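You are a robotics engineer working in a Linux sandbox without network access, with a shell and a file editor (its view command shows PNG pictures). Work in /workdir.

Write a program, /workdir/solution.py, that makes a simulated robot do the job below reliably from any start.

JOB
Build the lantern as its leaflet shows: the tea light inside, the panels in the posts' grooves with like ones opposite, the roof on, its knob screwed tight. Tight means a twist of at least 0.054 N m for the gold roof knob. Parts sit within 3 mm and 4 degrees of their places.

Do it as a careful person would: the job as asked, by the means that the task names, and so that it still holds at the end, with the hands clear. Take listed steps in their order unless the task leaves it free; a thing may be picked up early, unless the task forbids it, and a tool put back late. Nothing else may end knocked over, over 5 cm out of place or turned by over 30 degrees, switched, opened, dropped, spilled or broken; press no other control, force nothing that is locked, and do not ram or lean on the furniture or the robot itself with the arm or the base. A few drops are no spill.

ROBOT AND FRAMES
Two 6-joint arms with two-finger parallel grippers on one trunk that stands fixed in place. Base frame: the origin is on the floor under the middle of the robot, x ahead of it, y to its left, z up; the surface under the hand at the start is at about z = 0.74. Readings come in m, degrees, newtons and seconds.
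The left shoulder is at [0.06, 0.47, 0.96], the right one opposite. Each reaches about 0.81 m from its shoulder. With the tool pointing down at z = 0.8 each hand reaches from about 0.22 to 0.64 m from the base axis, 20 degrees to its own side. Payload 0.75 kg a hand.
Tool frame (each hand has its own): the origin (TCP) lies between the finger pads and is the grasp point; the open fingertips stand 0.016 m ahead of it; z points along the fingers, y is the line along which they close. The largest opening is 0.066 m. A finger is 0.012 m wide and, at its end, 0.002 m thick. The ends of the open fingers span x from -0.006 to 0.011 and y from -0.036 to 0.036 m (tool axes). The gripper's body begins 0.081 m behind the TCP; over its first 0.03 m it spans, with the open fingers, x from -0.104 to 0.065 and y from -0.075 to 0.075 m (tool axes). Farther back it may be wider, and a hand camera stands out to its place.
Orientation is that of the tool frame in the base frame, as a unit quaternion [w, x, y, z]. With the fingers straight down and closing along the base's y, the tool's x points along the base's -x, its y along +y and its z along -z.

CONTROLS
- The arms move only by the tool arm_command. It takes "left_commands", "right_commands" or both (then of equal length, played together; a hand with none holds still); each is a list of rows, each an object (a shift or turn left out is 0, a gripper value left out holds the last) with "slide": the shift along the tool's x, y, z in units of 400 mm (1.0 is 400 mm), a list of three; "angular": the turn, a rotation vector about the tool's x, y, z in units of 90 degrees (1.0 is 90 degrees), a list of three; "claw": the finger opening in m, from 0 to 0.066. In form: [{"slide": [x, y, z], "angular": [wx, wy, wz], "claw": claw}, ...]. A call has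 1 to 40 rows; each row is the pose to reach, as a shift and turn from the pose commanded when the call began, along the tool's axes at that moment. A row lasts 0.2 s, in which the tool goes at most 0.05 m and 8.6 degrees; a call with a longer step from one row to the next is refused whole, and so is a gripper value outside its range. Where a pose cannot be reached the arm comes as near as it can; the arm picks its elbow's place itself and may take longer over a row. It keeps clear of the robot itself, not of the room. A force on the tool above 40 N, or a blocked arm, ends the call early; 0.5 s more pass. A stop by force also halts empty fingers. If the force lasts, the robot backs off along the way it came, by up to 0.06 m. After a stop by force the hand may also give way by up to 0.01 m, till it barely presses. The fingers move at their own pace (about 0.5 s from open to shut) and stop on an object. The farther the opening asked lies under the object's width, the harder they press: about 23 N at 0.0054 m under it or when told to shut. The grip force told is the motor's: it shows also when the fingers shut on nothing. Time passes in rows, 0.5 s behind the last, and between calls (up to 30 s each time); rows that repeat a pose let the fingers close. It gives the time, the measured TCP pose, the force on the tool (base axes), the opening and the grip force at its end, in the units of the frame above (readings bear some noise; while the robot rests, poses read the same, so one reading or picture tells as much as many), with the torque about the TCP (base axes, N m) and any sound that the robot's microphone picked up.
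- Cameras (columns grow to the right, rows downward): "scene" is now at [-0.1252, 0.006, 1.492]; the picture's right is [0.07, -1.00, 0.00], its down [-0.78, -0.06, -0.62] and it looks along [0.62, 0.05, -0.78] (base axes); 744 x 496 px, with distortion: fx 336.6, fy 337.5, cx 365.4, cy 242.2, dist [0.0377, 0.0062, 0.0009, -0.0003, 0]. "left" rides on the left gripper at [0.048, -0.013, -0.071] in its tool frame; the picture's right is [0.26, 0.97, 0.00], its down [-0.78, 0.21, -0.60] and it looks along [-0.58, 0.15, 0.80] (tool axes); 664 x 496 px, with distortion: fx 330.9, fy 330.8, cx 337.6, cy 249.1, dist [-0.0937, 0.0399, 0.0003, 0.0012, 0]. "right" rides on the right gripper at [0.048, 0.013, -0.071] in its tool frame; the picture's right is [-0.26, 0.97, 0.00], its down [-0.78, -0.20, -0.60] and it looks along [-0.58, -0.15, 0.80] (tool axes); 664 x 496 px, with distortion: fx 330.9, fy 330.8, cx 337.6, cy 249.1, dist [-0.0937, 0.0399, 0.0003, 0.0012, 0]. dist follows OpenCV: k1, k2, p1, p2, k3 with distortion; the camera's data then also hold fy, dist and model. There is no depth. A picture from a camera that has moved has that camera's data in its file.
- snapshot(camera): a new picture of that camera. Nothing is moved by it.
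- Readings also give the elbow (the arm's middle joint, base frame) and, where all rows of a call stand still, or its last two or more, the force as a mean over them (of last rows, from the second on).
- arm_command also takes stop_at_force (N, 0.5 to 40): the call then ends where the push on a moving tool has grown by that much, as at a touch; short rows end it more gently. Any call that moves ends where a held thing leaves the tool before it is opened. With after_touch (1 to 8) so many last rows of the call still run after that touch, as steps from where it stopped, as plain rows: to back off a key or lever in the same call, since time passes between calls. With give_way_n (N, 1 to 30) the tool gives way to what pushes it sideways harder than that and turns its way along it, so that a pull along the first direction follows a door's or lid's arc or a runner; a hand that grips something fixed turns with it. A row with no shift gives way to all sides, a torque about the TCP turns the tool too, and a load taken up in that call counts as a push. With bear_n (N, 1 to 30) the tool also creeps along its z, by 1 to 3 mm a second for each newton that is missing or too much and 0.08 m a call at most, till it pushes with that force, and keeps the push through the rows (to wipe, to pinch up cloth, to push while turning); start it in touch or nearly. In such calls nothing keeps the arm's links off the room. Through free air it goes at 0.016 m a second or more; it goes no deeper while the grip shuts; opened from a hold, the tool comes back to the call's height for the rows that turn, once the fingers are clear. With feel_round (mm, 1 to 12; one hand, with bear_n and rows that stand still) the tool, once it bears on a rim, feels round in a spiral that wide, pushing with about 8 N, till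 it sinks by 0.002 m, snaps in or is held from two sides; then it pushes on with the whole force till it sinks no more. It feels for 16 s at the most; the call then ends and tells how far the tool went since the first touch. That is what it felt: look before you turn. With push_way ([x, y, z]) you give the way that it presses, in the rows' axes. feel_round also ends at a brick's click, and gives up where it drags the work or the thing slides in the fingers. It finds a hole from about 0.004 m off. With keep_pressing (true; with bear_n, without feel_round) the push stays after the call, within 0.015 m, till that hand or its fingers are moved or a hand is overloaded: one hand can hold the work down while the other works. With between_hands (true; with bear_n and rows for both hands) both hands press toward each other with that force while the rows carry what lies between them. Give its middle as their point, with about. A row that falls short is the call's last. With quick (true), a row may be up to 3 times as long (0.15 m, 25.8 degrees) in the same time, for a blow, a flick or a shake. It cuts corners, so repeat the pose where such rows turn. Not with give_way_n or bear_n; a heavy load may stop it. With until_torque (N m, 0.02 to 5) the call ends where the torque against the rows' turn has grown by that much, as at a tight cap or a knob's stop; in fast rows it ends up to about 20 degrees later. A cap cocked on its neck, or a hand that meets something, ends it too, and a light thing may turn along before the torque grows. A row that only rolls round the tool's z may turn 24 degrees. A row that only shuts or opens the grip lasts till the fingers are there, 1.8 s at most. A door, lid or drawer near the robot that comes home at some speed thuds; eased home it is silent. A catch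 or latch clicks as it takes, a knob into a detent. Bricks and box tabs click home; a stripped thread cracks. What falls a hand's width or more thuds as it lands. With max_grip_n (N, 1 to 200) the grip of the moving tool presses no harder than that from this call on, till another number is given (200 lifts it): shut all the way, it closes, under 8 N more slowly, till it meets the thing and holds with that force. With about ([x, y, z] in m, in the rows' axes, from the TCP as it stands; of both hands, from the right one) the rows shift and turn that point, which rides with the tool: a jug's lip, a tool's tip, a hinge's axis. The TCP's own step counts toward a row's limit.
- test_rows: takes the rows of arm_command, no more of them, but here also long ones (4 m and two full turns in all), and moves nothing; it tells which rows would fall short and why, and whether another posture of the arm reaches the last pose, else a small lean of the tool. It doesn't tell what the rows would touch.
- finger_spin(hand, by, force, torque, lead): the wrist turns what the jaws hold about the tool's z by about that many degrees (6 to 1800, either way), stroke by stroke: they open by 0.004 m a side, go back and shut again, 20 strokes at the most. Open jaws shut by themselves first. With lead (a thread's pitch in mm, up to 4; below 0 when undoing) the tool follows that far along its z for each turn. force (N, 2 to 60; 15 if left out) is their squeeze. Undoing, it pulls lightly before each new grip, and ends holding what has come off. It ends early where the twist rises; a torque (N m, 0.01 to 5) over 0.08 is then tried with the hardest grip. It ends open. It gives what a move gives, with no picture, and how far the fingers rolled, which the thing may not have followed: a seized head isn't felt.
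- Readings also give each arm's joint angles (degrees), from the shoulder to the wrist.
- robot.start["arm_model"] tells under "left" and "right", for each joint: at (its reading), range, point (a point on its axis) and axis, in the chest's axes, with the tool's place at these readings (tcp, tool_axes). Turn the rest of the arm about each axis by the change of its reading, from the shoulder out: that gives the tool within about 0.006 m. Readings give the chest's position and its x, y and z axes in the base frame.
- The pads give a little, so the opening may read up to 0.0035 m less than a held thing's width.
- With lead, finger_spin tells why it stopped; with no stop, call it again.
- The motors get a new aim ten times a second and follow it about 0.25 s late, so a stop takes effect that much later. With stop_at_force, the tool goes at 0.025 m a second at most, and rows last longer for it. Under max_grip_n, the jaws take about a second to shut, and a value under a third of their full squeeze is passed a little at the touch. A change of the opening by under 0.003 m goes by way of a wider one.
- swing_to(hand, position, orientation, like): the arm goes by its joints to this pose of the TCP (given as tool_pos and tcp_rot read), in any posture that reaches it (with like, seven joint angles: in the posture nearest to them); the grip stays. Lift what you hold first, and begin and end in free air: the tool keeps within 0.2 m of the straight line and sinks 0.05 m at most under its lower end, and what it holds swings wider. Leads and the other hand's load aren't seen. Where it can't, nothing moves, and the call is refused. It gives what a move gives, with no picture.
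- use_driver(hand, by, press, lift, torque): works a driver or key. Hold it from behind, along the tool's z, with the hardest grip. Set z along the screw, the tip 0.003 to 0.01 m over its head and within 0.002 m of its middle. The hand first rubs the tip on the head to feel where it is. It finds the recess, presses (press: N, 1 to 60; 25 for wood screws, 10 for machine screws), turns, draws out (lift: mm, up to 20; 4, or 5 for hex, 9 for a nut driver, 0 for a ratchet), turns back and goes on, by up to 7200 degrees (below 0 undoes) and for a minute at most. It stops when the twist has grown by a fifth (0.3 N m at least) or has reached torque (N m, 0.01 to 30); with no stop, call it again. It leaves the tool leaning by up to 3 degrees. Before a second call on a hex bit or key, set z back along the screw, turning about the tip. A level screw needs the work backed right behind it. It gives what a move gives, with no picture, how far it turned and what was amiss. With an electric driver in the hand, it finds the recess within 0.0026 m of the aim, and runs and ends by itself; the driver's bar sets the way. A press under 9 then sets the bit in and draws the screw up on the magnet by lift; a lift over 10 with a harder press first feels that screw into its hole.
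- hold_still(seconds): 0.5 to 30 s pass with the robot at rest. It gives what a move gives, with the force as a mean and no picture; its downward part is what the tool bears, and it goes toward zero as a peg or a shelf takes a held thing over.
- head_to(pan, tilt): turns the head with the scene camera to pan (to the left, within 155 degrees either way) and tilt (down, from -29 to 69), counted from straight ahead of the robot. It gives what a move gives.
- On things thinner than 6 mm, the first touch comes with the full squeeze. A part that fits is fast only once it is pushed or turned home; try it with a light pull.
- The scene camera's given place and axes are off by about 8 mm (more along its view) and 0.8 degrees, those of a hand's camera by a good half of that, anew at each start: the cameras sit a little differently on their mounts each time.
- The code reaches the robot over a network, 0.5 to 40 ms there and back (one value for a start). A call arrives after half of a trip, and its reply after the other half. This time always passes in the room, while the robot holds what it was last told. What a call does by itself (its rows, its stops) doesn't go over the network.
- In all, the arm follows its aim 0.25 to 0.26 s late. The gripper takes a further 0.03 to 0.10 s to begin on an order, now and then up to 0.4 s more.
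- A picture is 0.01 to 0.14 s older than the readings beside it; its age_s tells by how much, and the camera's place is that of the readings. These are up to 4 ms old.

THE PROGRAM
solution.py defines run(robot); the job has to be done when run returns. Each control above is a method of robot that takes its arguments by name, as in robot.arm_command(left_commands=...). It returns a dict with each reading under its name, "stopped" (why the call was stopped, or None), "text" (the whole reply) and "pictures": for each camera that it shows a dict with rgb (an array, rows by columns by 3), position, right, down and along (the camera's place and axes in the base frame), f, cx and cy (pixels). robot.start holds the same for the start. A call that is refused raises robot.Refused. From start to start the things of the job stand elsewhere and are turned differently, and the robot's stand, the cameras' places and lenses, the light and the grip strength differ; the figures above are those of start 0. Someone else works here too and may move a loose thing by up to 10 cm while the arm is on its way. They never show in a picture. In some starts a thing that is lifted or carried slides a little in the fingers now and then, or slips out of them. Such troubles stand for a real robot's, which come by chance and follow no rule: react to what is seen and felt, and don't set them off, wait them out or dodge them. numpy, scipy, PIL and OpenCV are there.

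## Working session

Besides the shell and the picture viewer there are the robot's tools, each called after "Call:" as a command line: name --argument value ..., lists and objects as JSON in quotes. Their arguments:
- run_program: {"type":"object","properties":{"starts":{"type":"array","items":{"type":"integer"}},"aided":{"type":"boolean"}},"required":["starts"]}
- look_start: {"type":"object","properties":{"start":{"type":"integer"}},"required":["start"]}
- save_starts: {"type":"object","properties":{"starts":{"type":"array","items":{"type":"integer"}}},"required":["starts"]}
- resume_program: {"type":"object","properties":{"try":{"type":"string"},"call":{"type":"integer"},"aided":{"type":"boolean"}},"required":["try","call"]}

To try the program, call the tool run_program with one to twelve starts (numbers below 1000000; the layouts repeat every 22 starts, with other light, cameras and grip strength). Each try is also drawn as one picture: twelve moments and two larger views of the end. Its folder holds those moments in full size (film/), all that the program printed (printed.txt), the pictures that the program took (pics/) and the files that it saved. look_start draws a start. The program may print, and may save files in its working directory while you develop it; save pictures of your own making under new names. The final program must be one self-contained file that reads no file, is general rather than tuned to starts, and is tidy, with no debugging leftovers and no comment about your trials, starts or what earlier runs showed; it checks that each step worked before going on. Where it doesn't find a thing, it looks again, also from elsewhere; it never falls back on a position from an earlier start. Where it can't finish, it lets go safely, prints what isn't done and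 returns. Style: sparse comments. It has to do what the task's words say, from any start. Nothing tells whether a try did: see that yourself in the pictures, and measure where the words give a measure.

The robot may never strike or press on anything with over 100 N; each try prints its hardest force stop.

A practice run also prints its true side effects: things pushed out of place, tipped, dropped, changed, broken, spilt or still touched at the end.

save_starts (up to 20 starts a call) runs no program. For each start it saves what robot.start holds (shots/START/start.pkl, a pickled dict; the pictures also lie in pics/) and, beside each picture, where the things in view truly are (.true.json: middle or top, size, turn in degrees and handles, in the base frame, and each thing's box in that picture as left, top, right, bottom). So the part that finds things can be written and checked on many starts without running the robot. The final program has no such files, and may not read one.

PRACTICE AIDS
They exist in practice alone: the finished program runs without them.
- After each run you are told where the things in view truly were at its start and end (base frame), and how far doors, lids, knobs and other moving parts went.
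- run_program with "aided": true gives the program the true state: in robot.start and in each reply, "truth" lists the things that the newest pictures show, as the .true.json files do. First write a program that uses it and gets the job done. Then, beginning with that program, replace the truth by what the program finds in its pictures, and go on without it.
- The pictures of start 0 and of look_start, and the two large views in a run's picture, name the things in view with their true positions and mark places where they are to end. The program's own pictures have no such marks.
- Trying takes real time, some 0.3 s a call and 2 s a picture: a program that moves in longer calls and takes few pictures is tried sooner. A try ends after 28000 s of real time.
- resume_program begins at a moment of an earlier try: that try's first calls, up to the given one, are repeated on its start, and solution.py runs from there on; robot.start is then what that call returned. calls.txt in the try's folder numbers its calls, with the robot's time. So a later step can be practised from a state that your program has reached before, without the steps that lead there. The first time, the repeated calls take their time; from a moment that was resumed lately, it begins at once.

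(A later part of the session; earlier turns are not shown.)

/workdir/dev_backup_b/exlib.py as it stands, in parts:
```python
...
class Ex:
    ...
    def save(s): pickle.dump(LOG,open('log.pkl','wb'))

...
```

```bash
cd /workdir/dev; cat p6_build.py
```

```text
# ---------------------------------------------------------------- the work place

# where the right shoulder is to stand to the board for the work; a longer pull would take the board's feet off the table
SHOULDER_PLACE, LONGEST_PULL, LONGEST_PUSH = np.array([-0.33, -0.215]), 0.078, 0.36
BOARD_DRAG, HOLD_OPENING = 11.0, 0.032
STANDING_POST, STANDING_PANEL = play((1, 1, 2), (0.6, 0.6, 0)), play((0.5, 2, 1), (0.7, 2.5, 0))
ANYHOW = play((3, 3, 4), (3, 3, 5))
# points of the board to look at, and the compass direction to look along
VIEWS = {"left": (((0.04, 0.03), -30), ((0.0, 0.06), -110), ((0.12, 0.24), 100), ((-0.08, 0.25), 170)),
         "right": (((0.04, -0.03), 30), ((0.0, -0.06), 110), ((0.12, -0.22), -100), ((-0.08, -0.22), 170), ((-0.09, -0.2), -20))}


class Bench(Rig):
    """Knows what stands where, and moves the arms and the board among it."""

    def __init__(self, robot):
        super().__init__(robot)
        self.light, self.posts, self.panels, self.roof, self.knob = kit()
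        self.parts = [self.light, *self.posts, *self.panels, self.roof, self.knob]
        self.loose = [self.roof, self.light, self.knob]
        self.base, self.arm = pose(NEST), self.right
        self.board = self.home = self.way_in = self.held = self.hold = self.knob_height = None

    def things(self, *without):
        """Shapes and poses of all that stands on the board."""
        return [(holder, np.eye(4)) for holder in HOLDERS] + [(BASE, self.base)] * (BASE not in without) + \
            [(part.shape, part.T) for part in self.parts if part.T is not None and part not in without and part is not self.held]

    def furniture(self, arm):
        return [(ROBOT_STAND, arm.stand()), (SURROUNDINGS, arm.told_stand @ self.home)]

    def obstacles(self, arm, *without):
        return self.things(*without) + self.furniture(arm) + [(PLATE, np.eye(4)), (TABLE, np.eye(4))]

    def other(self, arm):
        return self.left if arm is self.right else self.right

    def travel(self, arm, q, claw=None):
        load = None if self.held is None else moved(self.hold, self.held.outline)
        obstacles = self.obstacles(arm) + bulk(self.other(arm))
        self.follow(arm, plan_path(arm, q, max(arm.width, claw or 0), obstacles, load), claw)

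    def park(self, *arms):
        for arm in arms:
            q = arm.solve(arm.stand() @ pose([0.29, -0.56 * arm.sign, 1.03], hand_axes(0)))[0]
            if np.abs(q - arm.q).max() > 5:
                self.travel(arm, q)

    def use(self, arm):
        """Takes the other arm out of this one's way."""
        self.park(self.other(arm))
        self.arm = arm
        return arm

    def view(self, arm, point, side, *wanted):
        self.use(arm)
        self.travel(arm, plan_view(arm, np.asarray(point), (0.27, 0.32), self.obstacles(arm), self.things(*wanted), side), 0.066)
        return self.look(arm)

    def overview(self):
        """A scene picture in the board's frame, and the board's pose in the robot's."""
        for pan in (0, -20, 20, 0):
            reply = self.robot.snapshot(camera="scene")
            pic = Picture(reply["pictures"]["scene"])
            board = locate_board(pic)
            keep(pic, None, reply)
            if board is not None:
                return pic, board
            self.robot.head_to(pan=pan, tilt=50)
        raise Trouble("the project board is not in view")

    # ---- finding the kit

    def survey(self):
        board = locate_board(Picture(self.robot.start["pictures"]["scene"]))
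        self.anchor_board(self.overview()[1] if board is None else board)
        self.park(*sorted(self.arms, key=lambda arm: -abs(arm.tool()[1, 3])))
        pic, board = self.overview()
        self.anchor_board(board)
        pics = [pic] + [self.view(arm, (*xy, 0), side) for arm in self.arms for xy, side in VIEWS[arm.name]]
        if sum(pic.placed for pic in pics[1:]) < 3:
            raise Trouble("the hands do not see the board")
        self.way_in = self.plan_way_in()
        for post in self.posts:
            self.identify(post, [(POST, T) for T in post.lookalikes(post.T)], STANDING_POST, pics)
        for panel in self.panels:
            self.identify(panel, [(shape, panel.T) for shape in PANELS.values()], STANDING_PANEL, pics)
        for part in self.loose:
            self.settle(part, search(part, pics, self.things(part)))
        for part in self.loose:
            if part.T is None:
                self.find(part)

    def anchor_board(self, board):
        self.board = self.home = board
        for arm in self.arms:
            arm.told_stand = inv(board)

    def identify(self, part, kinds, spread, pics):
        """Tells which of these shapes and poses the part in a holder has."""
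        things = self.things(part)
        for side in (0, 120, -120, None):
            views = best_pictures(part.shape, part.T, pics, things, 4)
            fits = [Fit(shape, T, spread, views, things) for shape, T in kinds]
            second, best = sorted(fits, key=evidence)[-2:]
            part.shape = kinds[fits.index(best)][0]
            note("kinds", np.array([evidence(fit) for fit in fits]))
            if best.support > 0.4 and (evidence(best) > evidence(second) + 20 or side is None):
                return self.settle(part, best)
            if side is not None:
                pics.append(self.view(self.left if part.T[1, 3] > 0 else self.right, moved(part.T, part.shape.middle), side, part))
        self.settle(part, None)

    def settle(self, part, fit):
        part.T, part.play = (fit.T, fit.spread) if fit else (None, None)
        note("found", part.name, fit and show(fit.T), fit and fit.support)
        return fit is not None

    def find(self, part):
        """Looks for a part where it was last, where it was to go and where it came from, then all over the board."""
        things, pics, seen = self.things(part), [], []
        guesses = [T for T in (part.T, part.goal, part.origin) if T is not None]
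        for guess in guesses:
            point = moved(guess, part.shape.middle)
            if all(np.linalg.norm((point - other)[:2]) > 0.05 for other in seen):
                arm = self.left if moved(self.board, point)[1] > 0.05 else self.right
                pics += [self.view(arm, point, side * arm.sign, part) for side in (70, -20)]
                seen.append(point)
            fits = [Fit(part.shape, T, ANYHOW, best_pictures(part.shape, T, pics, things, 2), things) for T in guesses]
            for fit in fits:
                note("local fit", show(fit.T), fit.support, fit.seen)
            fit = max(fits, key=merit)
            fit = search(part, pics, things, max(merit(fit) - 0.1, 0.6)) or fit
            if merit(fit) > 0.6:
                return self.settle(part, fit)
        self.park(self.arm, self.other(self.arm))
        pics.append(self.overview()[0])
        for arm in (self.right, self.left):
            pics += [self.view(arm, (*xy, 0), side) for xy, side in VIEWS[arm.name]]
            if self.settle(part, search(part, pics, things, 0.55 if arm is self.right else 0.4)):
                return
        raise Trouble("the " + part.name + " is nowhere to be seen")

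    # ---- sliding the board

    def plan_way_in(self):
        """The shift that takes the board to the work place; what the pull falls short by is partly made up sideways."""
        x, y = moved(self.right.stand(), self.right.shoulder)[:2] - SHOULDER_PLACE
        return np.maximum([x, y + 0.45 * min(x + LONGEST_PULL, 0)], [-LONGEST_PULL, -LONGEST_PUSH])

    def work_place(self, share=(1, 1)):
        """The board's pose at which the right arm reaches everything with a well bent elbow, or a share of the way there."""
        return upright(self.home[:3, 3] + np.r_[self.way_in * share, 0])

    def arms_at(self, board):
        """The arms as they would stand to the board in this pose."""
        arms = [copy.copy(arm) for arm in self.arms]
        for arm in arms:
            arm.told_stand = inv(board)
        return arms

    def hinders_slide(self, part):
        """Whether a loose part would not ride along on the board, or is in the way of a hand."""
        if tilt_of(part.T) > 3 or (np.abs(part.T[:2, 3]) > BOARD[:2] / 2 - 0.008).any() \
                or ROBOT_STAND.distance(np.eye(4), moved(self.work_place() @ part.T, part.outline)).min() < 0.008:
            return True
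        M, fixed = inv(self.board) @ self.work_place(), self.things(*self.loose)
        return any(self.plan_hold(arm, M, fixed + [(part.shape, part.T)])[0] > self.plan_hold(arm, M, fixed)[0] + 1.5
                   for arm in self.arms)

    def fetchable(self, part, goals):
        """Whether the right arm can take a part to one of these goals once the board is at the work place."""
        arm = self.arms_at(self.work_place())[1]
        return plan_move(arm, part, goals, self.obstacles(arm, part), 0.03)[0] < 4.5

    def slide_board(self, target):
        """Grips the two outer panel stands and slides the board to this pose in the robot's frame."""
        for tries in itertools.count():
            M = inv(self.board) @ target
            if np.linalg.norm(M[:2, 3]) < 0.02 and abs(yaw_of(M)) < 4:
                return
            if tries == 3:
                raise Trouble("the board does not slide")
            holds = {arm: self.plan_hold(arm, M, self.things())[1] for arm in (self.arm, self.other(self.arm))}
            if any(T is None for T in holds.values()):
                raise Trouble("there is no room to take hold of the board")
            for arm, T in holds.items():
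                self.travel(arm, arm.solve(shifted(T, 0.05 * UP))[0], HOLD_OPENING)
                self.look(arm)
            try:
                for arm, T in holds.items():
                    self.glide(arm, shifted(T, 0.008 * UP))
                    self.glide(arm, T, 0.004)
                    note("at hold", gap(T, arm.tool()) * U6)
                self.drag_board(M)
            except Trouble as trouble:
                print("Sliding the board:", trouble)
            self.command({arm: np.linspace(arm.aim, arm.relax(), 4) for arm in self.arms})
            self.command({arm: [arm.aim] for arm in self.arms}, HOLD_OPENING)
            for arm in self.arms:
                self.lift(arm, 0.14, 0.02)
            board = self.overview()[1]
            for arm in self.arms:
                arm.rebase(inv(self.board) @ board)
            self.board = board

    def plan_hold(self, arm, M, things):
        """The cost and tool pose with which this hand best grips its stand for a move of the board by M."""
        x, y, _ = max(STAND_SEATS, key=lambda seat: -arm.sign * seat[1])
        things, furniture = things[len(HOLDERS):], self.furniture(arm)
        best, least = None, np.inf
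        for lean, out in itertools.product(range(0, 45, 5), np.arange(-0.02, 0.0251, 0.0025)):
            T = pose((x, y - arm.sign * out, 0.004 + lean * 1e-4), hand_axes(90 * arm.sign, lean)) @ pose((-PAD[0], 0, -0.016))
            q, room = arm.solve(np.vstack([raised(T, (0, 0.015, 0.03, 0.06)), [M @ T]]))
            free = min(clearance(arm, q[:4], HOLD_OPENING, things).min(), clearance(arm, q, HOLD_OPENING, furniture).min() + 0.002)
            cost = tightness(free, 0.02) + 0.2 * strain(q, room).mean() + 5 * abs(out)
            if room.min() > 0 and cost < least:
                best, least = T, cost
        return least, best

    def drag_board(self, M):
        """Moves the board slowly, so that nothing rattles; the trailing hand pushes and neither pulls off its stand."""
        way = gap(np.eye(4), M)
        steps = math.ceil(max(np.linalg.norm(way[3:]), 0.3 * abs(way[2])) / 0.004)
        x, y, _ = unit(way[3:]) * BOARD_DRAG
        self.command({arm: [arm.aim] for arm in self.arms}, 0)
        paths = {arm: arm.solve(np.array([twist(way * k / steps) for k in range(steps + 1)]) @ arm.tool())[0] for arm in self.arms}
        for rows in [[0] * 4] + [range(k, min(k + 12, steps) + 1) for k in range(0, steps, 12)]:
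            if not all(0.015 < arm.width < 0.024 for arm in self.arms):
                raise Trouble("a hand has lost its stand")
            self.command({arm: arm.aims_for(path[rows][1:], path[rows][0], (x / 2, arm.sign * (2 + max(arm.sign * y, 0)), 2))
                          for arm, path in paths.items()})
            note("  push", *[x for arm, path in paths.items() for x in (gap(arm.tool(path[rows][-1]), arm.tool())[3:] * 1e3, arm.force.round(), arm.width * 1e3)])


# ---------------------------------------------------------------- taking and placing

class Handler(Bench):
    """Takes parts up, carries them and puts them down with the arm in use."""

    def pick(self, part, goals, rise, options=None, care=1.0, slack=0.0012):
        """Takes the part in a grip that suits one of the goals, which becomes the part's goal."""
        arm, confirmed = self.arm, False
        for _ in range(5):
            _, grip, part.goal = plan_move(arm, part, goals, self.obstacles(arm, part), rise, options, care)
            if grip is None:
                raise OutOfReach("the " + part.name + " is out of reach")
            note("plan", arm.name, part.name, _, show(part.T), "->", show(part.goal), "lean", -math.degrees(math.asin(grip[2, 0])), "q", arm.solve(part.goal @ grip)[0].round(), moved(grip, PAD) * 1e3)
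            planned = part.T
            self.travel(self.use(arm), arm.solve(shifted(planned @ grip, 0.04 * UP))[0], part.opening)
            pics = [self.look(arm)]
            fits = [Fit(part.shape, T, part.play, pics, self.things(part)) for T in part.lookalikes(planned)]
            fit = max(fits, key=lambda fit: evidence(fit) + 4 * (fit is fits[0]))
            note("close fit", show(fit.T), fit.support, fit.seen)
            if merit(fit) > 0.45:
                part.T = fit.T
            elif not confirmed:
                self.find(part)
                confirmed = np.linalg.norm(part.T[:3, 3] - planned[:3, 3]) < 0.004
                continue
            if np.linalg.norm(gap(planned, part.T) * ([0.06] * 3 + [1] * 3)) < 0.006 \
                    and arm.solve(raised(part.T @ grip, (0, 0.015, 0.03)))[1].min() > -1:
                break
        else:
            raise Trouble("the " + part.name + " does not stay in place")
        T = part.T @ grip
        self.glide(arm, shifted(T, 0.015 * UP))
        self.hover(arm, T, PAD * UP, LEVEL / slack, 4)
        self.grip(arm, 0)
        note("width", arm.width * 1e3, gap(T, arm.tool()) * U6)
        if not part.fills(arm.width):
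            raise Trouble("the " + part.name + " was not gripped")
        self.held, self.hold = part, pose(moved(inv(arm.tool()), T[:3, 3]) * [1, 0, 1]) @ inv(grip)
        part.origin = part.T
        self.lift(arm, 0.03, 0.008)
        self.track()

    def let_go(self, opening):
        arm = self.arm
        if arm.push.any():
            self.follow(arm, [arm.q], free=False)
        if self.held:
            self.held.T, self.held = self.carried(), None
        self.grip(arm, opening)
        self.lift(arm, 0.045)

    def carried(self):
        return self.arm.tool() @ self.hold

    def over(self, T, height):
        """The tool pose that has the held part this far above T."""
        return shifted(T, height * UP) @ inv(self.hold)

    def carry(self, T, height, step=0.007):
        """Moves the held part straight to this height above T, and tells how far off it stays."""
        self.glide(self.arm, self.over(T, height), step, free=False)
        note("  carry", height * 1e3, gap(shifted(T, height * UP), self.carried()) * U6, self.arm.force.round(), round(self.arm.width * 1e3, 1))
        return self.carried()[:3, 3] - T[:3, 3] - height * UP

    def track(self):
        """Looks how the held part sits in the fingers."""
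        pic, part = self.look(self.arm), self.held
        R, p = self.hold[:3, :3], self.hold[:3, 3]
        to_part = np.block([[R.T, np.zeros((3, 3))], [-R.T @ np.cross(np.eye(3), p), R.T]])
        best = None
        for k, depth in ((1, 0.6), (3.5, 5), (7, 10)):
            fit = Fit(part.shape, self.carried(), to_part @ play((1.2, 2.5 * k, 1.2), (1.5 * k, 0.6, depth), PAD), [pic], self.things())
            if best is None or fit.score > 1.03 * best.score and fit.support > best.support:
                best = fit
            elif best.support > 0.62:
                break
        note("held fit", k, gap(self.hold, inv(self.arm.tool()) @ best.T) * U6, best.support, best.seen)
        if merit(best) < 0.35 or not part.fills(self.arm.width):
            raise Trouble("the " + part.name + " is not seen in the fingers")
        self.hold = inv(self.arm.tool()) @ best.T
        return pic

    def refit(self, shape, T, spread, pic, *without):
        """Where a thing that should be near T shows in the picture."""
        fit = Fit(shape, T, spread, [pic], self.things(*without) + ([(self.held.shape, self.carried())] if self.held else []))
        note("refit", gap(T, fit.T) * U6, fit.support, fit.seen)
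        return fit.T if merit(fit) > 0.45 else T

    def insert(self, T, mouth, locate, tolerance):
        """Lowers the held part to its seat, near T, through an opening this far above; locate finds the seat in a picture."""
        self.travel(self.arm, self.arm.solve(self.over(T, mouth + 0.028))[0])
        for _ in range(6):
            T = locate(self.track())
            self.hover(self.arm, self.over(T, mouth + 0.003), self.hold[:3, 3], tolerance)
            T = locate(self.track())
            if np.linalg.norm(tolerance @ (self.carried() - T)[:3, 3]) > 1:
                self.hover(self.arm, self.over(T, mouth + 0.003), self.hold[:3, 3], tolerance)
            if self.enters(T, mouth, locate) and self.sinks(T, mouth):
                return T
            self.carry(T, mouth + 0.012, 0.008)
        raise Trouble("the " + self.held.name + " does not go in")

    def enters(self, T, mouth, locate):
        """Dips the held part into the opening and tells whether it met nothing."""
        arm, free = self.arm, self.arm.force[2]
        short = self.carry(T, mouth - 0.005, 0.003)[2]
        note("  probe", gap(shifted(T, (mouth - 0.005) * UP), self.carried()) * U6, free, arm.force.round())
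        if short > 0.002 and self.held in self.posts:
            self.wiggle(arm)
            short = self.carried()[2, 3] - T[2, 3] - mouth + 0.005
            note("  wiggled", gap(shifted(T, (mouth - 0.005) * UP), self.carried()) * U6, arm.force.round())
        if short > (0.0012 if arm.force[2] > free + 3.5 else 0.0028):
            return False
        if self.held not in self.panels:
            return True
        # a panel that catches turns in the fingers or tips a post before any force shows
        hold, seat = self.hold, locate(self.track())
        slip = np.linalg.norm(moved(hold, self.held.outline) - moved(self.hold, self.held.outline), axis=1).max()
        note("slip", slip * 1e3, gap(T, seat) * U6)
        return slip < 0.002 and np.linalg.norm(gap(T, seat)[3:]) < 0.0012

    def sinks(self, T, mouth):
        """Lowers the held part in stages and presses it home; False as soon as it meets anything on the way."""
        arm = self.arm
        for height in (0.08, 0.06, 0.04, 0.02, 0.01, 0.002):
            if height < mouth - 0.007:
                off = self.carry(T, height)
                if height > 0.002 and max(off[2], np.linalg.norm(off[:2])) > 0.004:
                    return False
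        for force in (3, 7):
            self.lift(arm, max(T[2, 3] - self.carried()[2, 3], -0.002), 0.001, free=False, push=-force * UP)
            note("  press", force, gap(T, self.carried()) * U6, arm.force.round())
            if self.carried()[2, 3] - T[2, 3] < 0.0015:
                return True
            self.track()
        # a panel seen edge-on tells its height poorly; it is checked once it is let go
        return self.carried()[2, 3] - T[2, 3] < (0.01 if self.held in self.panels else 0.004)

    def set_down(self, T):
        part = self.held
        self.travel(self.arm, self.arm.solve(self.over(T, 0.03))[0])
        self.track()
        self.hover(self.arm, self.over(T, 0.018), self.hold[:3, 3], LEVEL / 0.001, 3)
        for height in (0.01, 0.004, -0.0005):
            if self.carry(T, height, 0.003)[2] > 0.004:
                break
        self.let_go(part.opening)

    def free_spots(self, part):
        """Places on the board with room for a loose part and the fingers, the handiest first."""
        xy = np.array(list(itertools.product(np.arange(-0.13, 0.14, 0.02), np.arange(-0.1, 0.3, 0.02))))
        points = part.outline + np.c_[xy, np.zeros(len(xy))][:, None]
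        room = np.min([shape.distance(T, points).min(1) for shape, T in self.things(part)], 0)
        costs = np.linalg.norm(xy - part.spot, axis=1) + 4 * np.maximum(0.04 - room, 0)
        costs[(room < 0.008) | (np.abs(points[..., :2]) > BOARD[:2] / 2 + 0.004).any((1, 2))
              | (np.linalg.norm(xy - part.T[:2, 3], axis=1) < 0.03)] = np.inf
        while costs.min() < np.inf:
            best = xy[costs.argmin()]
            yield np.r_[best, 0]
            costs[np.linalg.norm(xy - best, axis=1) < 0.035] = np.inf

    def plan_aside(self, part, arms, spots=6):
        """The cost, arm and goals with which a loose part is best stood on a free spot of the board."""
        for spot in itertools.islice(self.free_spots(part), spots):
            goals = part.turns(pose(spot))
            costs = [plan_move(arm, part, goals, self.obstacles(arm, part), 0.03, care=0.2)[0] for arm in arms]
            note("aside", part.name, spot * 1e3, np.array(costs))
            if min(costs) < np.inf:
                return min(costs), arms[int(np.argmin(costs))], goals
        return np.inf, None, None

    def set_aside(self, part):
        if not self.held:
            _, arm, goals = self.plan_aside(part, self.arms)
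            if arm is None:
                raise OutOfReach("no arm reaches the " + part.name)
            self.use(arm)
            self.pick(part, goals, 0.03, care=0.2)
        self.set_down(part.goal)
        spread = play((0, 0, 3 * (part is self.roof)), (3, 3, 0))
        self.settle(part, Fit(part.shape, part.goal, spread, [self.look(self.arm)], self.things(part)))

    def station_for(self, part):
        """A pose of the board in which an arm can move this part; the way there should not tip it over an edge."""
        brink = np.sign(part.T[:2, 3]) * (np.abs(part.T[:2, 3]) > BOARD[:2] / 2 - 0.008)
        best, least = None, np.inf
        for share in itertools.product((0, 1), (0, 0.25, 0.5, 0.75, 1)):
            board = self.work_place(share)
            way = (inv(self.board) @ board)[:2, 3]
            cost = 10 * np.linalg.norm(way) + 100 * abs(way @ brink)
            if np.linalg.norm(way) > 0.03 and cost < least:
                cost += self.plan_aside(part, self.arms_at(board), 2)[0]
                if cost < least:
                    best, least = board, cost
        if best is None:
            raise OutOfReach("no arm reaches the " + part.name)
        return best

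    def bring_near(self, part):
        """Sets a part aside, if need be after sliding the board to where an arm reaches it."""
        for _ in range(2):
            with contextlib.suppress(OutOfReach):
                return self.set_aside(part)
            self.slide_board(self.station_for(part))
            self.find(part)
        self.set_aside(part)

    def recover(self, part):
        """After a mishap: keeps the part if it is still held, else frees the hand and looks for it."""
        arm = self.arm
        if self.held:
            self.grip(arm, 0)
            if part.fills(arm.width):
                if self.carried()[2, 3] < POST_TOP + 0.02:
                    self.lift(arm, 0.015, 0.005, free=False)
                return
            part.T, self.held = self.carried(), None
            part.T[2, 3] = level_at(part.T[:2, 3])
        self.let_go(max(part.opening, arm.width) if arm.width > 0.0006 else 0)
        self.find(part)
```

```bash
cd /workdir/dev; cat p5_find.py; cd ../runs/045_start213; wc -l calls.txt; ls pics/*.png | tail -70 | tr '\n' ' '; head -c 1200 calls.txt
```

```text
# ---------------------------------------------------------------- finding things

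def locate_board(pic):
    """The board's pose in the robot's frame, or None; the scene picture is then placed in the board's frame."""
    value = pic.blue().astype(np.float32) - (likeness(pic.hue, HUES["wood"]) > 0.3)
    cell, best = 0.006, (0, None)
    grid = np.stack(np.meshgrid(np.arange(-0.45, 0.45, cell), np.arange(-0.85, 0.85, cell), 0, indexing="ij"), -1)[:, :, 0]
    for yaw in range(-45, 46, 3):
        points = moved(upright([0.5, 0, TABLE_HEIGHT + BOARD[2]], yaw), grid)
        uv = pic.project(points)
        cover = cv2.blur(sample(value, uv) * pic.inside(uv), tuple(int(n) for n in BOARD[1::-1] / cell))
        cover[np.abs(points[..., 0] - 0.55) > 0.28] = 0
        if cover.max() > best[0]:
            best = cover.max(), upright(points[np.unravel_index(cover.argmax(), cover.shape)], yaw)
    if best[0] < 0.15:
        return None
    fit = Fit(PLATE_TOP, best[1], play((0.8, 0.8, 2), (10, 10, 6)), [pic])
    note("board", best[0], fit.support, fit.seen, fit.T[:3, 3], yaw_of(fit.T), tilt_of(fit.T))
    if fit.support < 0.3:
        return None
    pic.T = inv(fit.T) @ pic.told
    eye, way = pic.told[:3, 3], fit.T[:3, 3] - pic.told[:3, 3]
    return upright(eye + way * (best[1][2, 3] - eye[2]) / way[2], yaw_of(fit.T))


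def silhouettes(pic, things):
    mask = np.zeros(pic.rgb.shape[:2], np.uint8)
    for shape, T in things:
        for solid in shape.solids:
            points = moved(T, solid)
            if ((points - pic.T[:3, 3]) @ pic.T[:3, 2]).min() > 0.02:
                cv2.fillConvexPoly(mask, cv2.convexHull(pic.project(points).round().astype(np.int32)), 1)
    return cv2.dilate(mask, np.ones((3, 3), np.uint8)) > 0


def level_at(xy):
    return np.where((np.abs(xy) < BOARD[:2] / 2).all(-1), 0, -BOARD[2])


def likely_places(part, pics, things, count=4):
    """Places where the pictures agree on a patch of the part's colour and size."""
    colour, height, radius = part.patch
    xy = np.stack(np.meshgrid(np.arange(-0.28, 0.3, 0.003), np.arange(-0.48, 0.5, 0.003), indexing="ij"), -1)
    points = np.dstack([xy, level_at(xy) + height])
    total, weight = np.zeros(xy.shape[:2]), np.full(xy.shape[:2], 0.7)
    for pic in pics:
        free = ~pic.robot & ~silhouettes(pic, things)
        like = likeness(pic.hue, HUES[colour]) * free
        if colour == "white":
            like *= np.clip(pic.soft.min(2) / 45 - 1.5, 0, 1)
        sums = cv2.integral(np.dstack([like, free]).astype(np.float32), sdepth=cv2.CV_64F)
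        depth = (points - pic.T[:3, 3]) @ pic.T[:3, 2]
        uv, r = pic.project(points) + 0.5, pic.K[0, 0] * radius / np.maximum(depth, 0.05)

        def within(scale):
            low, high = (np.clip(uv + s * scale * r[..., None], 0, free.shape[::-1]).round().astype(int) for s in (-1, 1))
            return sums[high[..., 1], high[..., 0]] - sums[low[..., 1], high[..., 0]] \
                - sums[high[..., 1], low[..., 0]] + sums[low[..., 1], low[..., 0]]

        core, rim = within(0.65), within(1.6) - within(1.15)
        share = np.minimum(core[..., 1] / (1.3 * r) ** 2, 1) * np.minimum(rim[..., 1] / (1.5 * r) ** 2, 1) * (depth > 0.05)
        total += share * (core[..., 0] / (core[..., 1] + 1) - rim[..., 0] / (rim[..., 1] + 1))
        weight += share
    score, places = total / weight, []
    while len(places) < count and score.max() > 0.12:
        places.append(xy[np.unravel_index(score.argmax(), score.shape)])
        note("   place", part.name, places[-1] * 1e3, score.max())
        score[np.linalg.norm(xy - places[-1], axis=2) < 1.5 * radius] = 0
    return places


def resting_poses(part, xy):
    """Ways in which a loose part may stand at this place, each with the spread to allow for."""
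    _, height, radius = part.patch
    over = np.abs(xy) - BOARD[:2] / 2
    square = part.symmetry == 90
    slack = 2 + 80 * radius
    for yaw in (0, 30, 60) if square else (0,):
        yield upright(np.r_[xy, level_at(xy)], yaw), play((0, 0, 10 * square), (slack, slack, 0))
        if abs(over.max()) < radius:
            tip = spin(np.cross(UP, unit(np.r_[np.sign(xy) * (over > -radius), 0])) * math.atan2(BOARD[2], 1.3 * radius))
            R = tip @ about(2, yaw)
            yield pose(np.r_[xy, height - 0.004] - R[:, 2] * height, R), play((5, 5, 10 * square), (slack, slack, 2), UP * height)


def best_pictures(shape, T, pics, things, count=3):
    def worth(pic):
        edges = Edges(shape, T, pic, things)
        return (edges.weight * (sample(pic.robot.view(np.uint8), edges.uv[None])[0] == 0)).sum() if len(edges.uv) else 0

    return sorted(pics, key=worth, reverse=True)[:count]


def merit(fit):
    return fit.support * min(1.0, fit.seen / 30) ** 0.5


def evidence(fit):
    return fit.score - 0.55 * fit.seen


def search(part, pics, things, most=0.4):
    """The best fit of a loose part to the pictures, wherever it lies, or None."""
    best = None
    for xy in likely_places(part, pics, things) if part.patch else ():
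        poses = list(resting_poses(part, xy))
        views = best_pictures(part.shape, poses[0][0], pics, things)
        for T, spread in poses:
            fit = Fit(part.shape, T, spread, views, things)
            worth = merit(fit) * (1 if tilt_of(T) < 0.1 else 0.9)
            note("     fit", show(fit.T), fit.support, fit.seen)
            if worth > most:
                best, most = fit, worth
        if best and most > 0.6:
            break
    return best
797 calls.txt
pics/671_right.png pics/673_scene.png pics/675_right.png pics/677_right.png pics/679_right.png pics/681_right.png pics/683_right.png pics/686_left.png pics/688_left.png pics/690_left.png pics/692_left.png pics/698_right.png pics/700_right.png pics/702_right.png pics/704_right.png pics/706_scene.png pics/708_right.png pics/710_right.png pics/712_right.png pics/714_right.png pics/716_right.png pics/719_left.png pics/721_left.png pics/723_left.png pics/725_left.png pics/730_right.png pics/733_right.png pics/735_right.png pics/737_right.png pics/739_scene.png pics/741_right.png pics/743_right.png pics/745_right.png pics/747_right.png pics/749_right.png pics/752_left.png pics/754_left.png pics/756_left.png pics/758_left.png pics/763_right.png pics/765_right.png pics/768_right.png pics/770_right.png pics/772_scene.png pics/774_right.png pics/776_right.png pics/778_right.png pics/780_right.png pics/782_right.png pics/785_left.png pics/787_left.png pics/789_left.png pics/791_left.png pics/796_right.png pics/798_right.png pics/801_right.png pics/803_right.png pics/805_scene.png pics/807_right.png pics/809_right.png pics/811_right.png pics/813_right.png pics/815_right.png pics/818_left.png pics/820_left.png pics/822_left.png pics/824_left.png pics/828_left.png pics/830_right.png pics/848_scene.png 1 3.9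 s arm_command
2 7.9 s arm_command
3 7.9 s snapshot
4 12.5 s arm_command
5 12.6 s snapshot
6 16.0 s arm_command
7 16.0 s snapshot
8 19.1 s arm_command
9 19.1 s snapshot
10 22.3 s arm_command
11 22.3 s snapshot
12 29.3 s arm_command
13 33.7 s arm_command
14 33.7 s snapshot
15 36.8 s arm_command
16 36.8 s snapshot
17 39.9 s arm_command
18 40.0 s snapshot
19 42.6 s arm_command
20 42.6 s snapshot
21 49.1 s arm_command
22 49.1 s snapshot
23 60.7 s arm_command
24 65.1 s arm_command
25 65.1 s snapshot
26 66.1 s arm_command
27 66.9 s arm_command
28 68.0 s arm_command
29 69.4 s arm_command
30 70.7 s arm_command
31 70.7 s snapshot
32 72.7 s arm_command
33 72.7 s snapshot
34 73.6 s arm_command
35 74.8 s arm_command
36 75.5 s arm_command
37 76.6 s arm_command
38 77.7 s arm_command
39 78.6 s arm_command
40 79.8 s arm_command
41 81.1 s arm_command
42 82.4 s arm_command
43 82.4 s snapshot
44 95.0 s arm_command
45 95.0 s snapshot
46 96.3 s arm_command
47 97.0 s arm_command
48 98.1 s arm_command
49 99.9 s arm_command
50 101.3 s arm_command
51 101.3 s snapshot
52 107.1 s arm_command
53 107.1 s snapshot
54 108.0 s arm_command
55 109.1 s arm_command
56 109.9 s arm_command
57 111.0 s arm_command
5
```

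```bash
cd /workdir/runs/045_start213; ls pics/*.png | sed 's/pics.//' | awk -F_ '$1>430 && $1<600' | tr '\n' ' '; sed -n '470,580p' calls.txt | tr '\n' ';'
```

```text
439_right.png 442_right.png 448_right.png 450_right.png 453_right.png 467_right.png 469_right.png 478_right.png 480_right.png 487_right.png 495_right.png 498_right.png 512_right.png 518_right.png 521_right.png 532_right.png 541_right.png 544_right.png 553_right.png 559_right.png 563_right.png 566_right.png 568_right.png 570_right.png 572_right.png 574_scene.png 576_right.png 578_right.png 580_right.png 582_right.png 584_right.png 587_left.png 589_left.png 591_left.png 593_left.png 599_right.png 470 616.8 s arm_command;471 617.9 s arm_command;472 619.2 s arm_command;473 622.1 s arm_command;474 623.2 s arm_command;475 623.2 s snapshot;476 624.5 s arm_command;477 627.2 s arm_command;478 627.2 s snapshot;479 628.1 s arm_command;480 629.2 s arm_command;481 630.0 s arm_command;482 631.1 s arm_command;483 631.8 s arm_command;484 632.9 s arm_command;485 633.7 s arm_command;486 634.8 s arm_command;487 635.5 s arm_command;488 636.6 s arm_command;489 636.6 s snapshot;490 637.6 s arm_command;491 638.7 s arm_command;492 639.4 s arm_command;493 640.5 s arm_command;494 641.9 s arm_command;495 644.6 s arm_command;496 645.7 s arm_command;497 645.7 s snapshot;498 647.1 s arm_command;499 649.8 s arm_command;500 649.8 s snapshot;501 650.7 s arm_command;502 651.9 s arm_command;503 652.6 s arm_command;504 653.7 s arm_command;505 654.6 s arm_command;506 655.7 s arm_command;507 656.5 s arm_command;508 657.6 s arm_command;509 657.6 s snapshot;510 658.5 s arm_command;511 659.8 s arm_command;512 660.9 s arm_command;513 663.6 s arm_command;514 664.7 s arm_command;515 664.7 s snapshot;516 665.9 s arm_command;517 666.6 s arm_command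;518 672.0 s arm_command;519 672.0 s snapshot;520 673.7 s arm_command;521 673.7 s snapshot;522 676.7 s arm_command;523 676.8 s snapshot;524 683.4 s arm_command;525 683.4 s snapshot;526 687.0 s arm_command;527 687.0 s snapshot;528 696.7 s arm_command;529 696.7 s snapshot;530 699.9 s arm_command;531 700.0 s snapshot;532 703.5 s arm_command;533 703.5 s snapshot;534 706.8 s arm_command;535 706.8 s snapshot;536 711.0 s arm_command;537 711.0 s snapshot;538 713.2 s arm_command;539 713.2 s snapshot;540 717.4 s arm_command;541 722.7 s arm_command;542 722.8 s snapshot;543 724.3 s arm_command;544 724.3 s snapshot;545 729.6 s arm_command;546 729.6 s snapshot;547 731.3 s arm_command;548 731.3 s snapshot;549 734.8 s arm_command;550 736.1 s arm_command;551 744.6 s arm_command;552 748.5 s arm_command;553 748.5 s snapshot;554 751.6 s arm_command;555 751.6 s snapshot;556 756.6 s arm_command;557 756.6 s snapshot;558 760.3 s arm_command;559 760.3 s snapshot;560 769.9 s arm_command;561 769.9 s snapshot;562 773.2 s arm_command;563 773.2 s snapshot;564 776.8 s arm_command;565 776.8 s snapshot;566 780.0 s arm_command;567 780.0 s snapshot;568 784.2 s arm_command;569 784.2 s snapshot;570 786.5 s arm_command;571 786.5 s snapshot;572 791.1 s arm_command;573 796.7 s arm_command;574 796.7 s snapshot;575 802.7 s arm_command;576 802.7 s snapshot;577 805.0 s arm_command;578 805.0 s snapshot;579 807.1 s arm_command;580 807.1 s snapshot;
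```

```bash
cd /workdir/dev; cat p4_rig.py; sed -n 1,238p p2_parts.py | grep -n "" | sed -n 1,130p
```

```text
# ---------------------------------------------------------------- moving and looking

class Rig:
    """The robot, moved and read in the board's frame."""

    def __init__(self, robot):
        self.robot = robot
        self.left, self.right = self.arms = [Arm(name, robot.start) for name in ("left", "right")]
        self.reply = robot.start
        self.mishaps = (Trouble, robot.Refused, ValueError, cv2.error)

    def take(self, reply):
        self.reply = reply
        for arm in self.arms:
            arm.read(reply)

    def command(self, aims, claw=None, **options):
        """Plays each arm's motor aims together."""
        rows = {arm.name + "_commands": arm.rows(part, claw) for arm, part in aims.items()}
        self.take(self.robot.arm_command(**rows, **options))
        stopped = self.reply["stopped"]
        hear(self.reply)
        if options: note("  wrung", self.reply["right_ft_torque"], self.right.q[5], self.right.force.round(), self.reply["right_grip_force"])
        if stopped or "as far as the arm can" in self.reply["text"]:
            for arm in aims:
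                self.anchor(arm)
            raise Trouble("a move ended early: " + str(stopped or "out of reach"))
        for arm, part in aims.items():
            arm.aim = part[-1]

    def anchor(self, arm):
        """Makes the arm's aim known again, where it stands."""
        arm.aim = arm.relax()
        T = arm.chain(arm.aim)[2]
        x, y, z, w = Rotation.from_matrix(T[:3, :3]).as_quat().tolist()
        try:
            self.take(self.robot.swing_to(hand=arm.name, position=T[:3, 3].tolist(), orientation=[w, x, y, z],
                                          like=np.insert(arm.aim, 2, 0).tolist()))
        except self.robot.Refused:
            note("anchor refused")
            arm.aim = arm.q.copy()

    def follow(self, arm, path, claw=None, free=True, push=(0, 0, 0)):
        start, aims = arm.q, arm.spaced(arm.aims_for(np.asarray(path), push=push))
        for first in range(0, len(aims), 40):
            self.command({arm: aims[first:first + 40]}, claw)
        if free:
            arm.adapt(0.2 * ((arm.q - start) * arm.way > 0.8))

    def glide(self, arm, T, step=0.012, partly=False, **options):
        """Moves the tool straight to T, or if partly will do, as far toward it as the arm reaches."""
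        start = arm.tool()
        d = gap(start, T)
        n = max(1, math.ceil(max(np.linalg.norm(d[3:]), 0.15 * np.linalg.norm(d[:3])) / step))
        path, room = arm.solve(np.array([nudged(start, d * k / n) for k in range(1, n + 1)]))
        reached = (room > -4) & (np.abs(path - arm.q).max(1) < 120)
        if not reached[-1] and not partly:
            raise Trouble("a pose is out of reach")
        if reached.any():
            self.follow(arm, path[reached], **options)

    def hover(self, arm, T, point, tolerance, tries=6):
        """Lowers the tool to T, again from above until the joints' friction is learnt and a point of the tool arrives true."""
        goal, top = arm.solve(raised(T, (0, 0.01)))[0]
        top = goal + np.where(top > goal + 0.02, 1, -1) * np.maximum(np.abs(goal - top), 0.45)
        for k in range(tries):
            self.follow(arm, [top], free=False)
            self.follow(arm, np.linspace(top, goal, 4)[1:], free=False)
            arm.adapt(0.8 / (k + 1) ** 0.6)
            miss = moved(T, point) - moved(arm.tool(), point)
            note("  hover", k, miss * 1e3, arm.force.round())
            if np.linalg.norm(tolerance @ miss) < 1 + 0.1 * k and abs(miss[2]) < 0.0015:
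                break

    def lift(self, arm, height, step=0.012, **options):
        self.glide(arm, shifted(arm.tool(), height * UP), step, True, **options)

    def wiggle(self, arm):
        """Circles the hand by a millimetre or two with waist and wrist, so that the push stays as it is."""
        a = np.arange(1, 21) * math.pi / 4
        size = np.abs(np.sin(a / 5)) ** 0.5
        self.command({arm: arm.aim + np.outer(size * np.sin(a), (0.45, 0, 0, 0, 0, 0)) + np.outer(size * np.cos(a), (0, 0, 0, 0, 0.75, 0))})

    def roll(self, arm, angle, step=23.5, **options):
        """Turns the last joint alone, to this reading."""
        n = max(1, math.ceil(abs(angle - arm.aim[5]) / step))
        self.command({arm: np.linspace(arm.aim, np.r_[arm.aim[:5], angle], n + 1)[1:]}, **options)

    def grip(self, arm, width):
        self.command({arm: [arm.aim]}, min(width, 0.066))

    def look(self, arm):
        """A picture from the hand, placed by the board's grid where that shows."""
        reply = self.robot.snapshot(camera=arm.name)
        pic = Picture(reply["pictures"][arm.name], arm.camera())
        found = len(arm.sights) > 2 and locate_by_grid(pic, True) or locate_by_grid(pic, False)
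        if found:
            pic.T = found[0]
            if len(arm.sights) > 1 or settle_cell(pic):
                arm.learn(pic.T, found[1])
            else:
                found = None
        note("look", arm.name, "miss", bool(found))
        pic.placed, pic.T = bool(found), arm.camera()
        keep(pic, arm, reply)
        return pic
1:
2:
3:# ---------------------------------------------------------------- parts
4:
5:def box(size, centre=(0, 0, 0)):
6:    return np.array(list(itertools.product((-0.5, 0.5), repeat=3))) * size + centre
7:
8:
9:def ring(sides, width, z, centre=(0, 0)):
10:    """A regular polygon of this width across its flats."""
11:    a = (np.arange(sides) + 0.5) * 2 * math.pi / sides
12:    return np.c_[np.c_[np.cos(a), np.sin(a)] * width / 2 / math.cos(math.pi / sides) + centre, np.full(sides, z)]
13:
14:
15:def stack(sides, *levels):
16:    return np.vstack([ring(sides, *level) for level in levels])
17:
18:
19:def closed(line):
20:    return np.vstack([line, line[:1]])
21:
22:
23:class Shape:
24:    """Convex solids and the rims of hollows in them (in mm), with points along all their edges."""
25:
26:    def __init__(self, solids, rims=(), step=1.5, fewest=1):
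27:        self.planes, edges = [], []
28:        for corners, colour in solids:
29:            hull = ConvexHull(corners)
30:            normal = hull.equations[:, :3]
31:            self.planes.append(np.unique(hull.equations.round(5) + 0.0, axis=0) * [1, 1, 1, 1e-3])
32:            for i, k in np.argwhere(hull.neighbors > np.arange(len(normal))[:, None]):
33:                j = hull.neighbors[i, k]
34:                if normal[i] @ normal[j] < 0.9999:
35:                    a, b = corners[np.delete(hull.simplices[i], k)]
36:                    if np.cross(normal[i], normal[j]) @ (b - a) < 0:
37:                        a, b = b, a
38:                    edges.append((a, b, normal[i], normal[j], HUES[colour]))
39:        for line, normal, colour in rims:
40:            edges += [(b, a, normal, normal, HUES[colour]) for a, b in zip(np.array(line), np.array(line)[1:])]
41:        rows = []
42:        for a, b, *rest in edges:
43:            length = np.linalg.norm(b - a)
44:            n = max(fewest, round(length / step))
45:            rows += [((a + (b - a) * (k + 0.5) / n) / 1e3, (b - a) / length, length / n / 1e3, *rest) for k in range(n)]
46:        # seen from outside, the first face lies to the left of the tangent
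47:        self.points, self.tangents, self.spacing, self.first, self.second, self.hues = map(np.array, zip(*rows))
48:        self.solids = [corners / 1e3 for corners, _ in solids]
49:        self.corners = np.vstack(self.solids)
50:        self.bounds = [(np.ptp(c, axis=0) / 2e3, (c.max(0) + c.min(0)) / 2e3) for c, _ in solids]
51:        self.middle = (self.corners.max(0) + self.corners.min(0)) / 2
52:        self.radius = np.linalg.norm(self.corners - self.middle, axis=1).max()
53:
54:    def hides(self, T, points, eye, grown=-0.0002):
55:        """Which of these points the shape, at pose T, hides from the eye."""
56:        back = inv(T)
57:        p = moved(back, points)
58:        way = moved(back, eye) - p
59:        near = np.linalg.norm(np.cross(self.middle - p, unit(way)), axis=1) < self.radius + abs(grown)
60:        hidden = np.zeros(len(p), bool)
61:        for planes in self.planes if near.any() else ():
62:            out, rate = p[near] @ planes[:, :3].T + planes[:, 3] - grown, way[near] @ planes[:, :3].T
63:            t = -out / np.where(np.abs(rate) < 1e-9, 1e-9, rate)
64:            hidden[near] |= np.where(rate <= -1e-9, t, 0).max(1, initial=0) < np.where(rate > -1e-9, t, 1).min(1, initial=1)
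65:        return hidden
66:
67:    def distance(self, T, points):
68:        """A close lower bound on how far these points are from the shape at pose T."""
69:        p = moved(inv(T), points)
70:        least = np.full(p.shape[:-1], np.inf)
71:        for planes, (half, centre) in zip(self.planes, self.bounds):
72:            out = np.abs(p - centre) - half
73:            d = np.sqrt((np.maximum(out, 0) ** 2).sum(-1)) + np.minimum(out.max(-1), 0)
74:            near = d < 0.04
75:            d[near] = np.maximum(d[near], (p[near] @ planes[:, :3].T + planes[:, 3]).max(-1, initial=-1))
76:            least = np.minimum(least, d)
77:        return least
78:
79:
80:def block(x, y, z, colour="wood"):
81:    return np.array(list(itertools.product(x, y, z)), float), colour
82:
83:
84:def post_shape():
85:    """Grooves face -x and -y; the origin is under the tenon."""
86:    rims = []
87:    for turn in (np.eye(3), about(2, 90)):
88:        for line, normal in (([(-8, 1.7, 110), (-8, 1.7, 22)], (-1, 0, 0)), ([(-8, -1.7, 22), (-8, -1.7, 110)], (-1, 0, 0)),
89:                             ([(-8, -2.3, 113), (-3, -2.3, 113), (-3, 2.3, 113), (-8, 2.3, 113)], UP)):
90:            rims.append((np.array(line) @ turn.T, turn @ normal, "wood"))
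91:    return Shape([(stack(4, (16, 13), (16, 113)), "wood"), (stack(4, (7.6, 0), (10, 1.2), (10, 20)), "wood")], rims, 1.2)
92:
93:
94:def panel_shape(colour):
95:    """The plate's normal is x; its lower corners taper."""
96:    outline = ((35.5, 0), (38.5, 6), (38.5, 96))
97:    return Shape([(np.array([(x, s * y, z) for x in (-1.25, 1.25) for s in (-1, 1) for y, z in outline]), colour)], fewest=5)
98:
99:
100:CORNERS = [np.array(c) for c in ((1, 1), (-1, 1), (-1, -1), (1, -1))]
101:POST, PANELS = post_shape(), {colour: panel_shape(colour) for colour in ("white", "red")}
102:BASE = Shape([(stack(4, (116, 0), (116, 18)), "green")],
103:             [(closed(ring(4, 10.5, 18, 42 * c)), UP, "green") for c in CORNERS] + [(closed(ring(24, 39.6, 18)), UP, "green")], 2.5)
104:LIGHT = Shape([(stack(24, (37.8, 0), (37.8, 19.2)), "white"), (stack(12, (5, 18), (9, 25.7), (1, 38)), "gold")])
105:ROOF = Shape([(stack(4, (113.8, 0), (113.8, 10)), "green"), (stack(4, (113.8, 10), (28, 34)), "green"),
106:              (stack(4, (29.8, 32), (29.8, 50.5)), "white"), (stack(12, (5.5, 48), (5.5, 58.5)), "gold")], step=3)
107:KNOB = Shape([(stack(24, (17.8, 0), (17.8, 14)), "gold"),
108:              (stack(24, (24.8, 11.8), (24.8, 22), (16, 28), (4, 30.3)), "gold")], step=1)
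109:RACK_SEATS = [(-0.09, -0.145 - 0.05 * k, 0.001) for k in range(4)]
110:STAND_SEATS = [(0.1, -0.15, 0), (0.1, 0.15, 0), (0.06, -0.27, 0), (0.06, 0.27, 0)]
111:PLATE, PLATE_TOP = (Shape([block((-165, 165), (-360, 360), (-depth, 0), "blue")], step=6) for depth in (12, 0.1))
112:HOLDERS = [Shape([block((-105, -75), (-315, -125), (0, 14))], step=4),
113:           Shape([block((-26.5, 106.5), (-66.5, 66.5), (0, 8))], step=50)] + \
114:          [Shape([block((1e3 * x - 10, 1e3 * x + 10), (1e3 * y - 30, 1e3 * y + 30), (0, 16))], step=4) for x, y, _ in STAND_SEATS]
115:TABLE = Shape([block((-1500, 1500), (-1500, 1500), (-50, -12))], step=1000)
116:# what stands behind and beside the board's own place, and the robot's stand in the robot's frame
117:SURROUNDINGS = Shape([block((200, 900), (-300, 1200), (-12, 270)), block((104, 230), (379, 505), (-12, 64)),
118:                      block((94, 110), (395, 485), (55, 65)),
119:                      block((-300, 300), (465, 1200), (-12, -4))], step=1000)
120:ROBOT_STAND = Shape([block((-400, 185), (-800, 800), (0, 865)), block((-40, 150), (-560, -380), (0, 1000)),
121:                     block((-40, 150), (380, 560), (0, 1000))], step=1000)
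122:HAND_BULK = Shape([block((-30, 30), (-60, 60), (-70, 16)), block((-114, 65), (-78, 78), (-138, -70)),
123:                   block((-40, 40), (-40, 40), (-240, -138))], step=1000)
124:LINK_BULK = Shape([block((-45, 45), (-45, 45), (-45, 320))], step=1000)
125:
126:
127:# ---------------------------------------------------------------- finding a shape's pose from its edges
128:
129:class Edges:
130:    """The edge points of a shape that a picture should show, and the colour steps found across each."""
```

```bash
cd /workdir/runs/045_start213; python3 - <<'E'
from PIL import Image, ImageDraw
import glob
names=[480,487,495,498,512,518,521,532,541,544,553,559,563,566,568,570]
W,H=442,330
M=Image.new('RGB',(W*4,H*4))
for i,n in enumerate(names):
    f=glob.glob(f'pics/{n:03d}_*.png')[0]
    im=Image.open(f).convert('RGB').resize((W,H))
    ImageDraw.Draw(im).text((4,4),str(n),fill=(255,255,0))
    M.paste(im,(W*(i%4),H*(i//4)))
M.save('/tmp/m.png')
E
```

```text
(no output)
```

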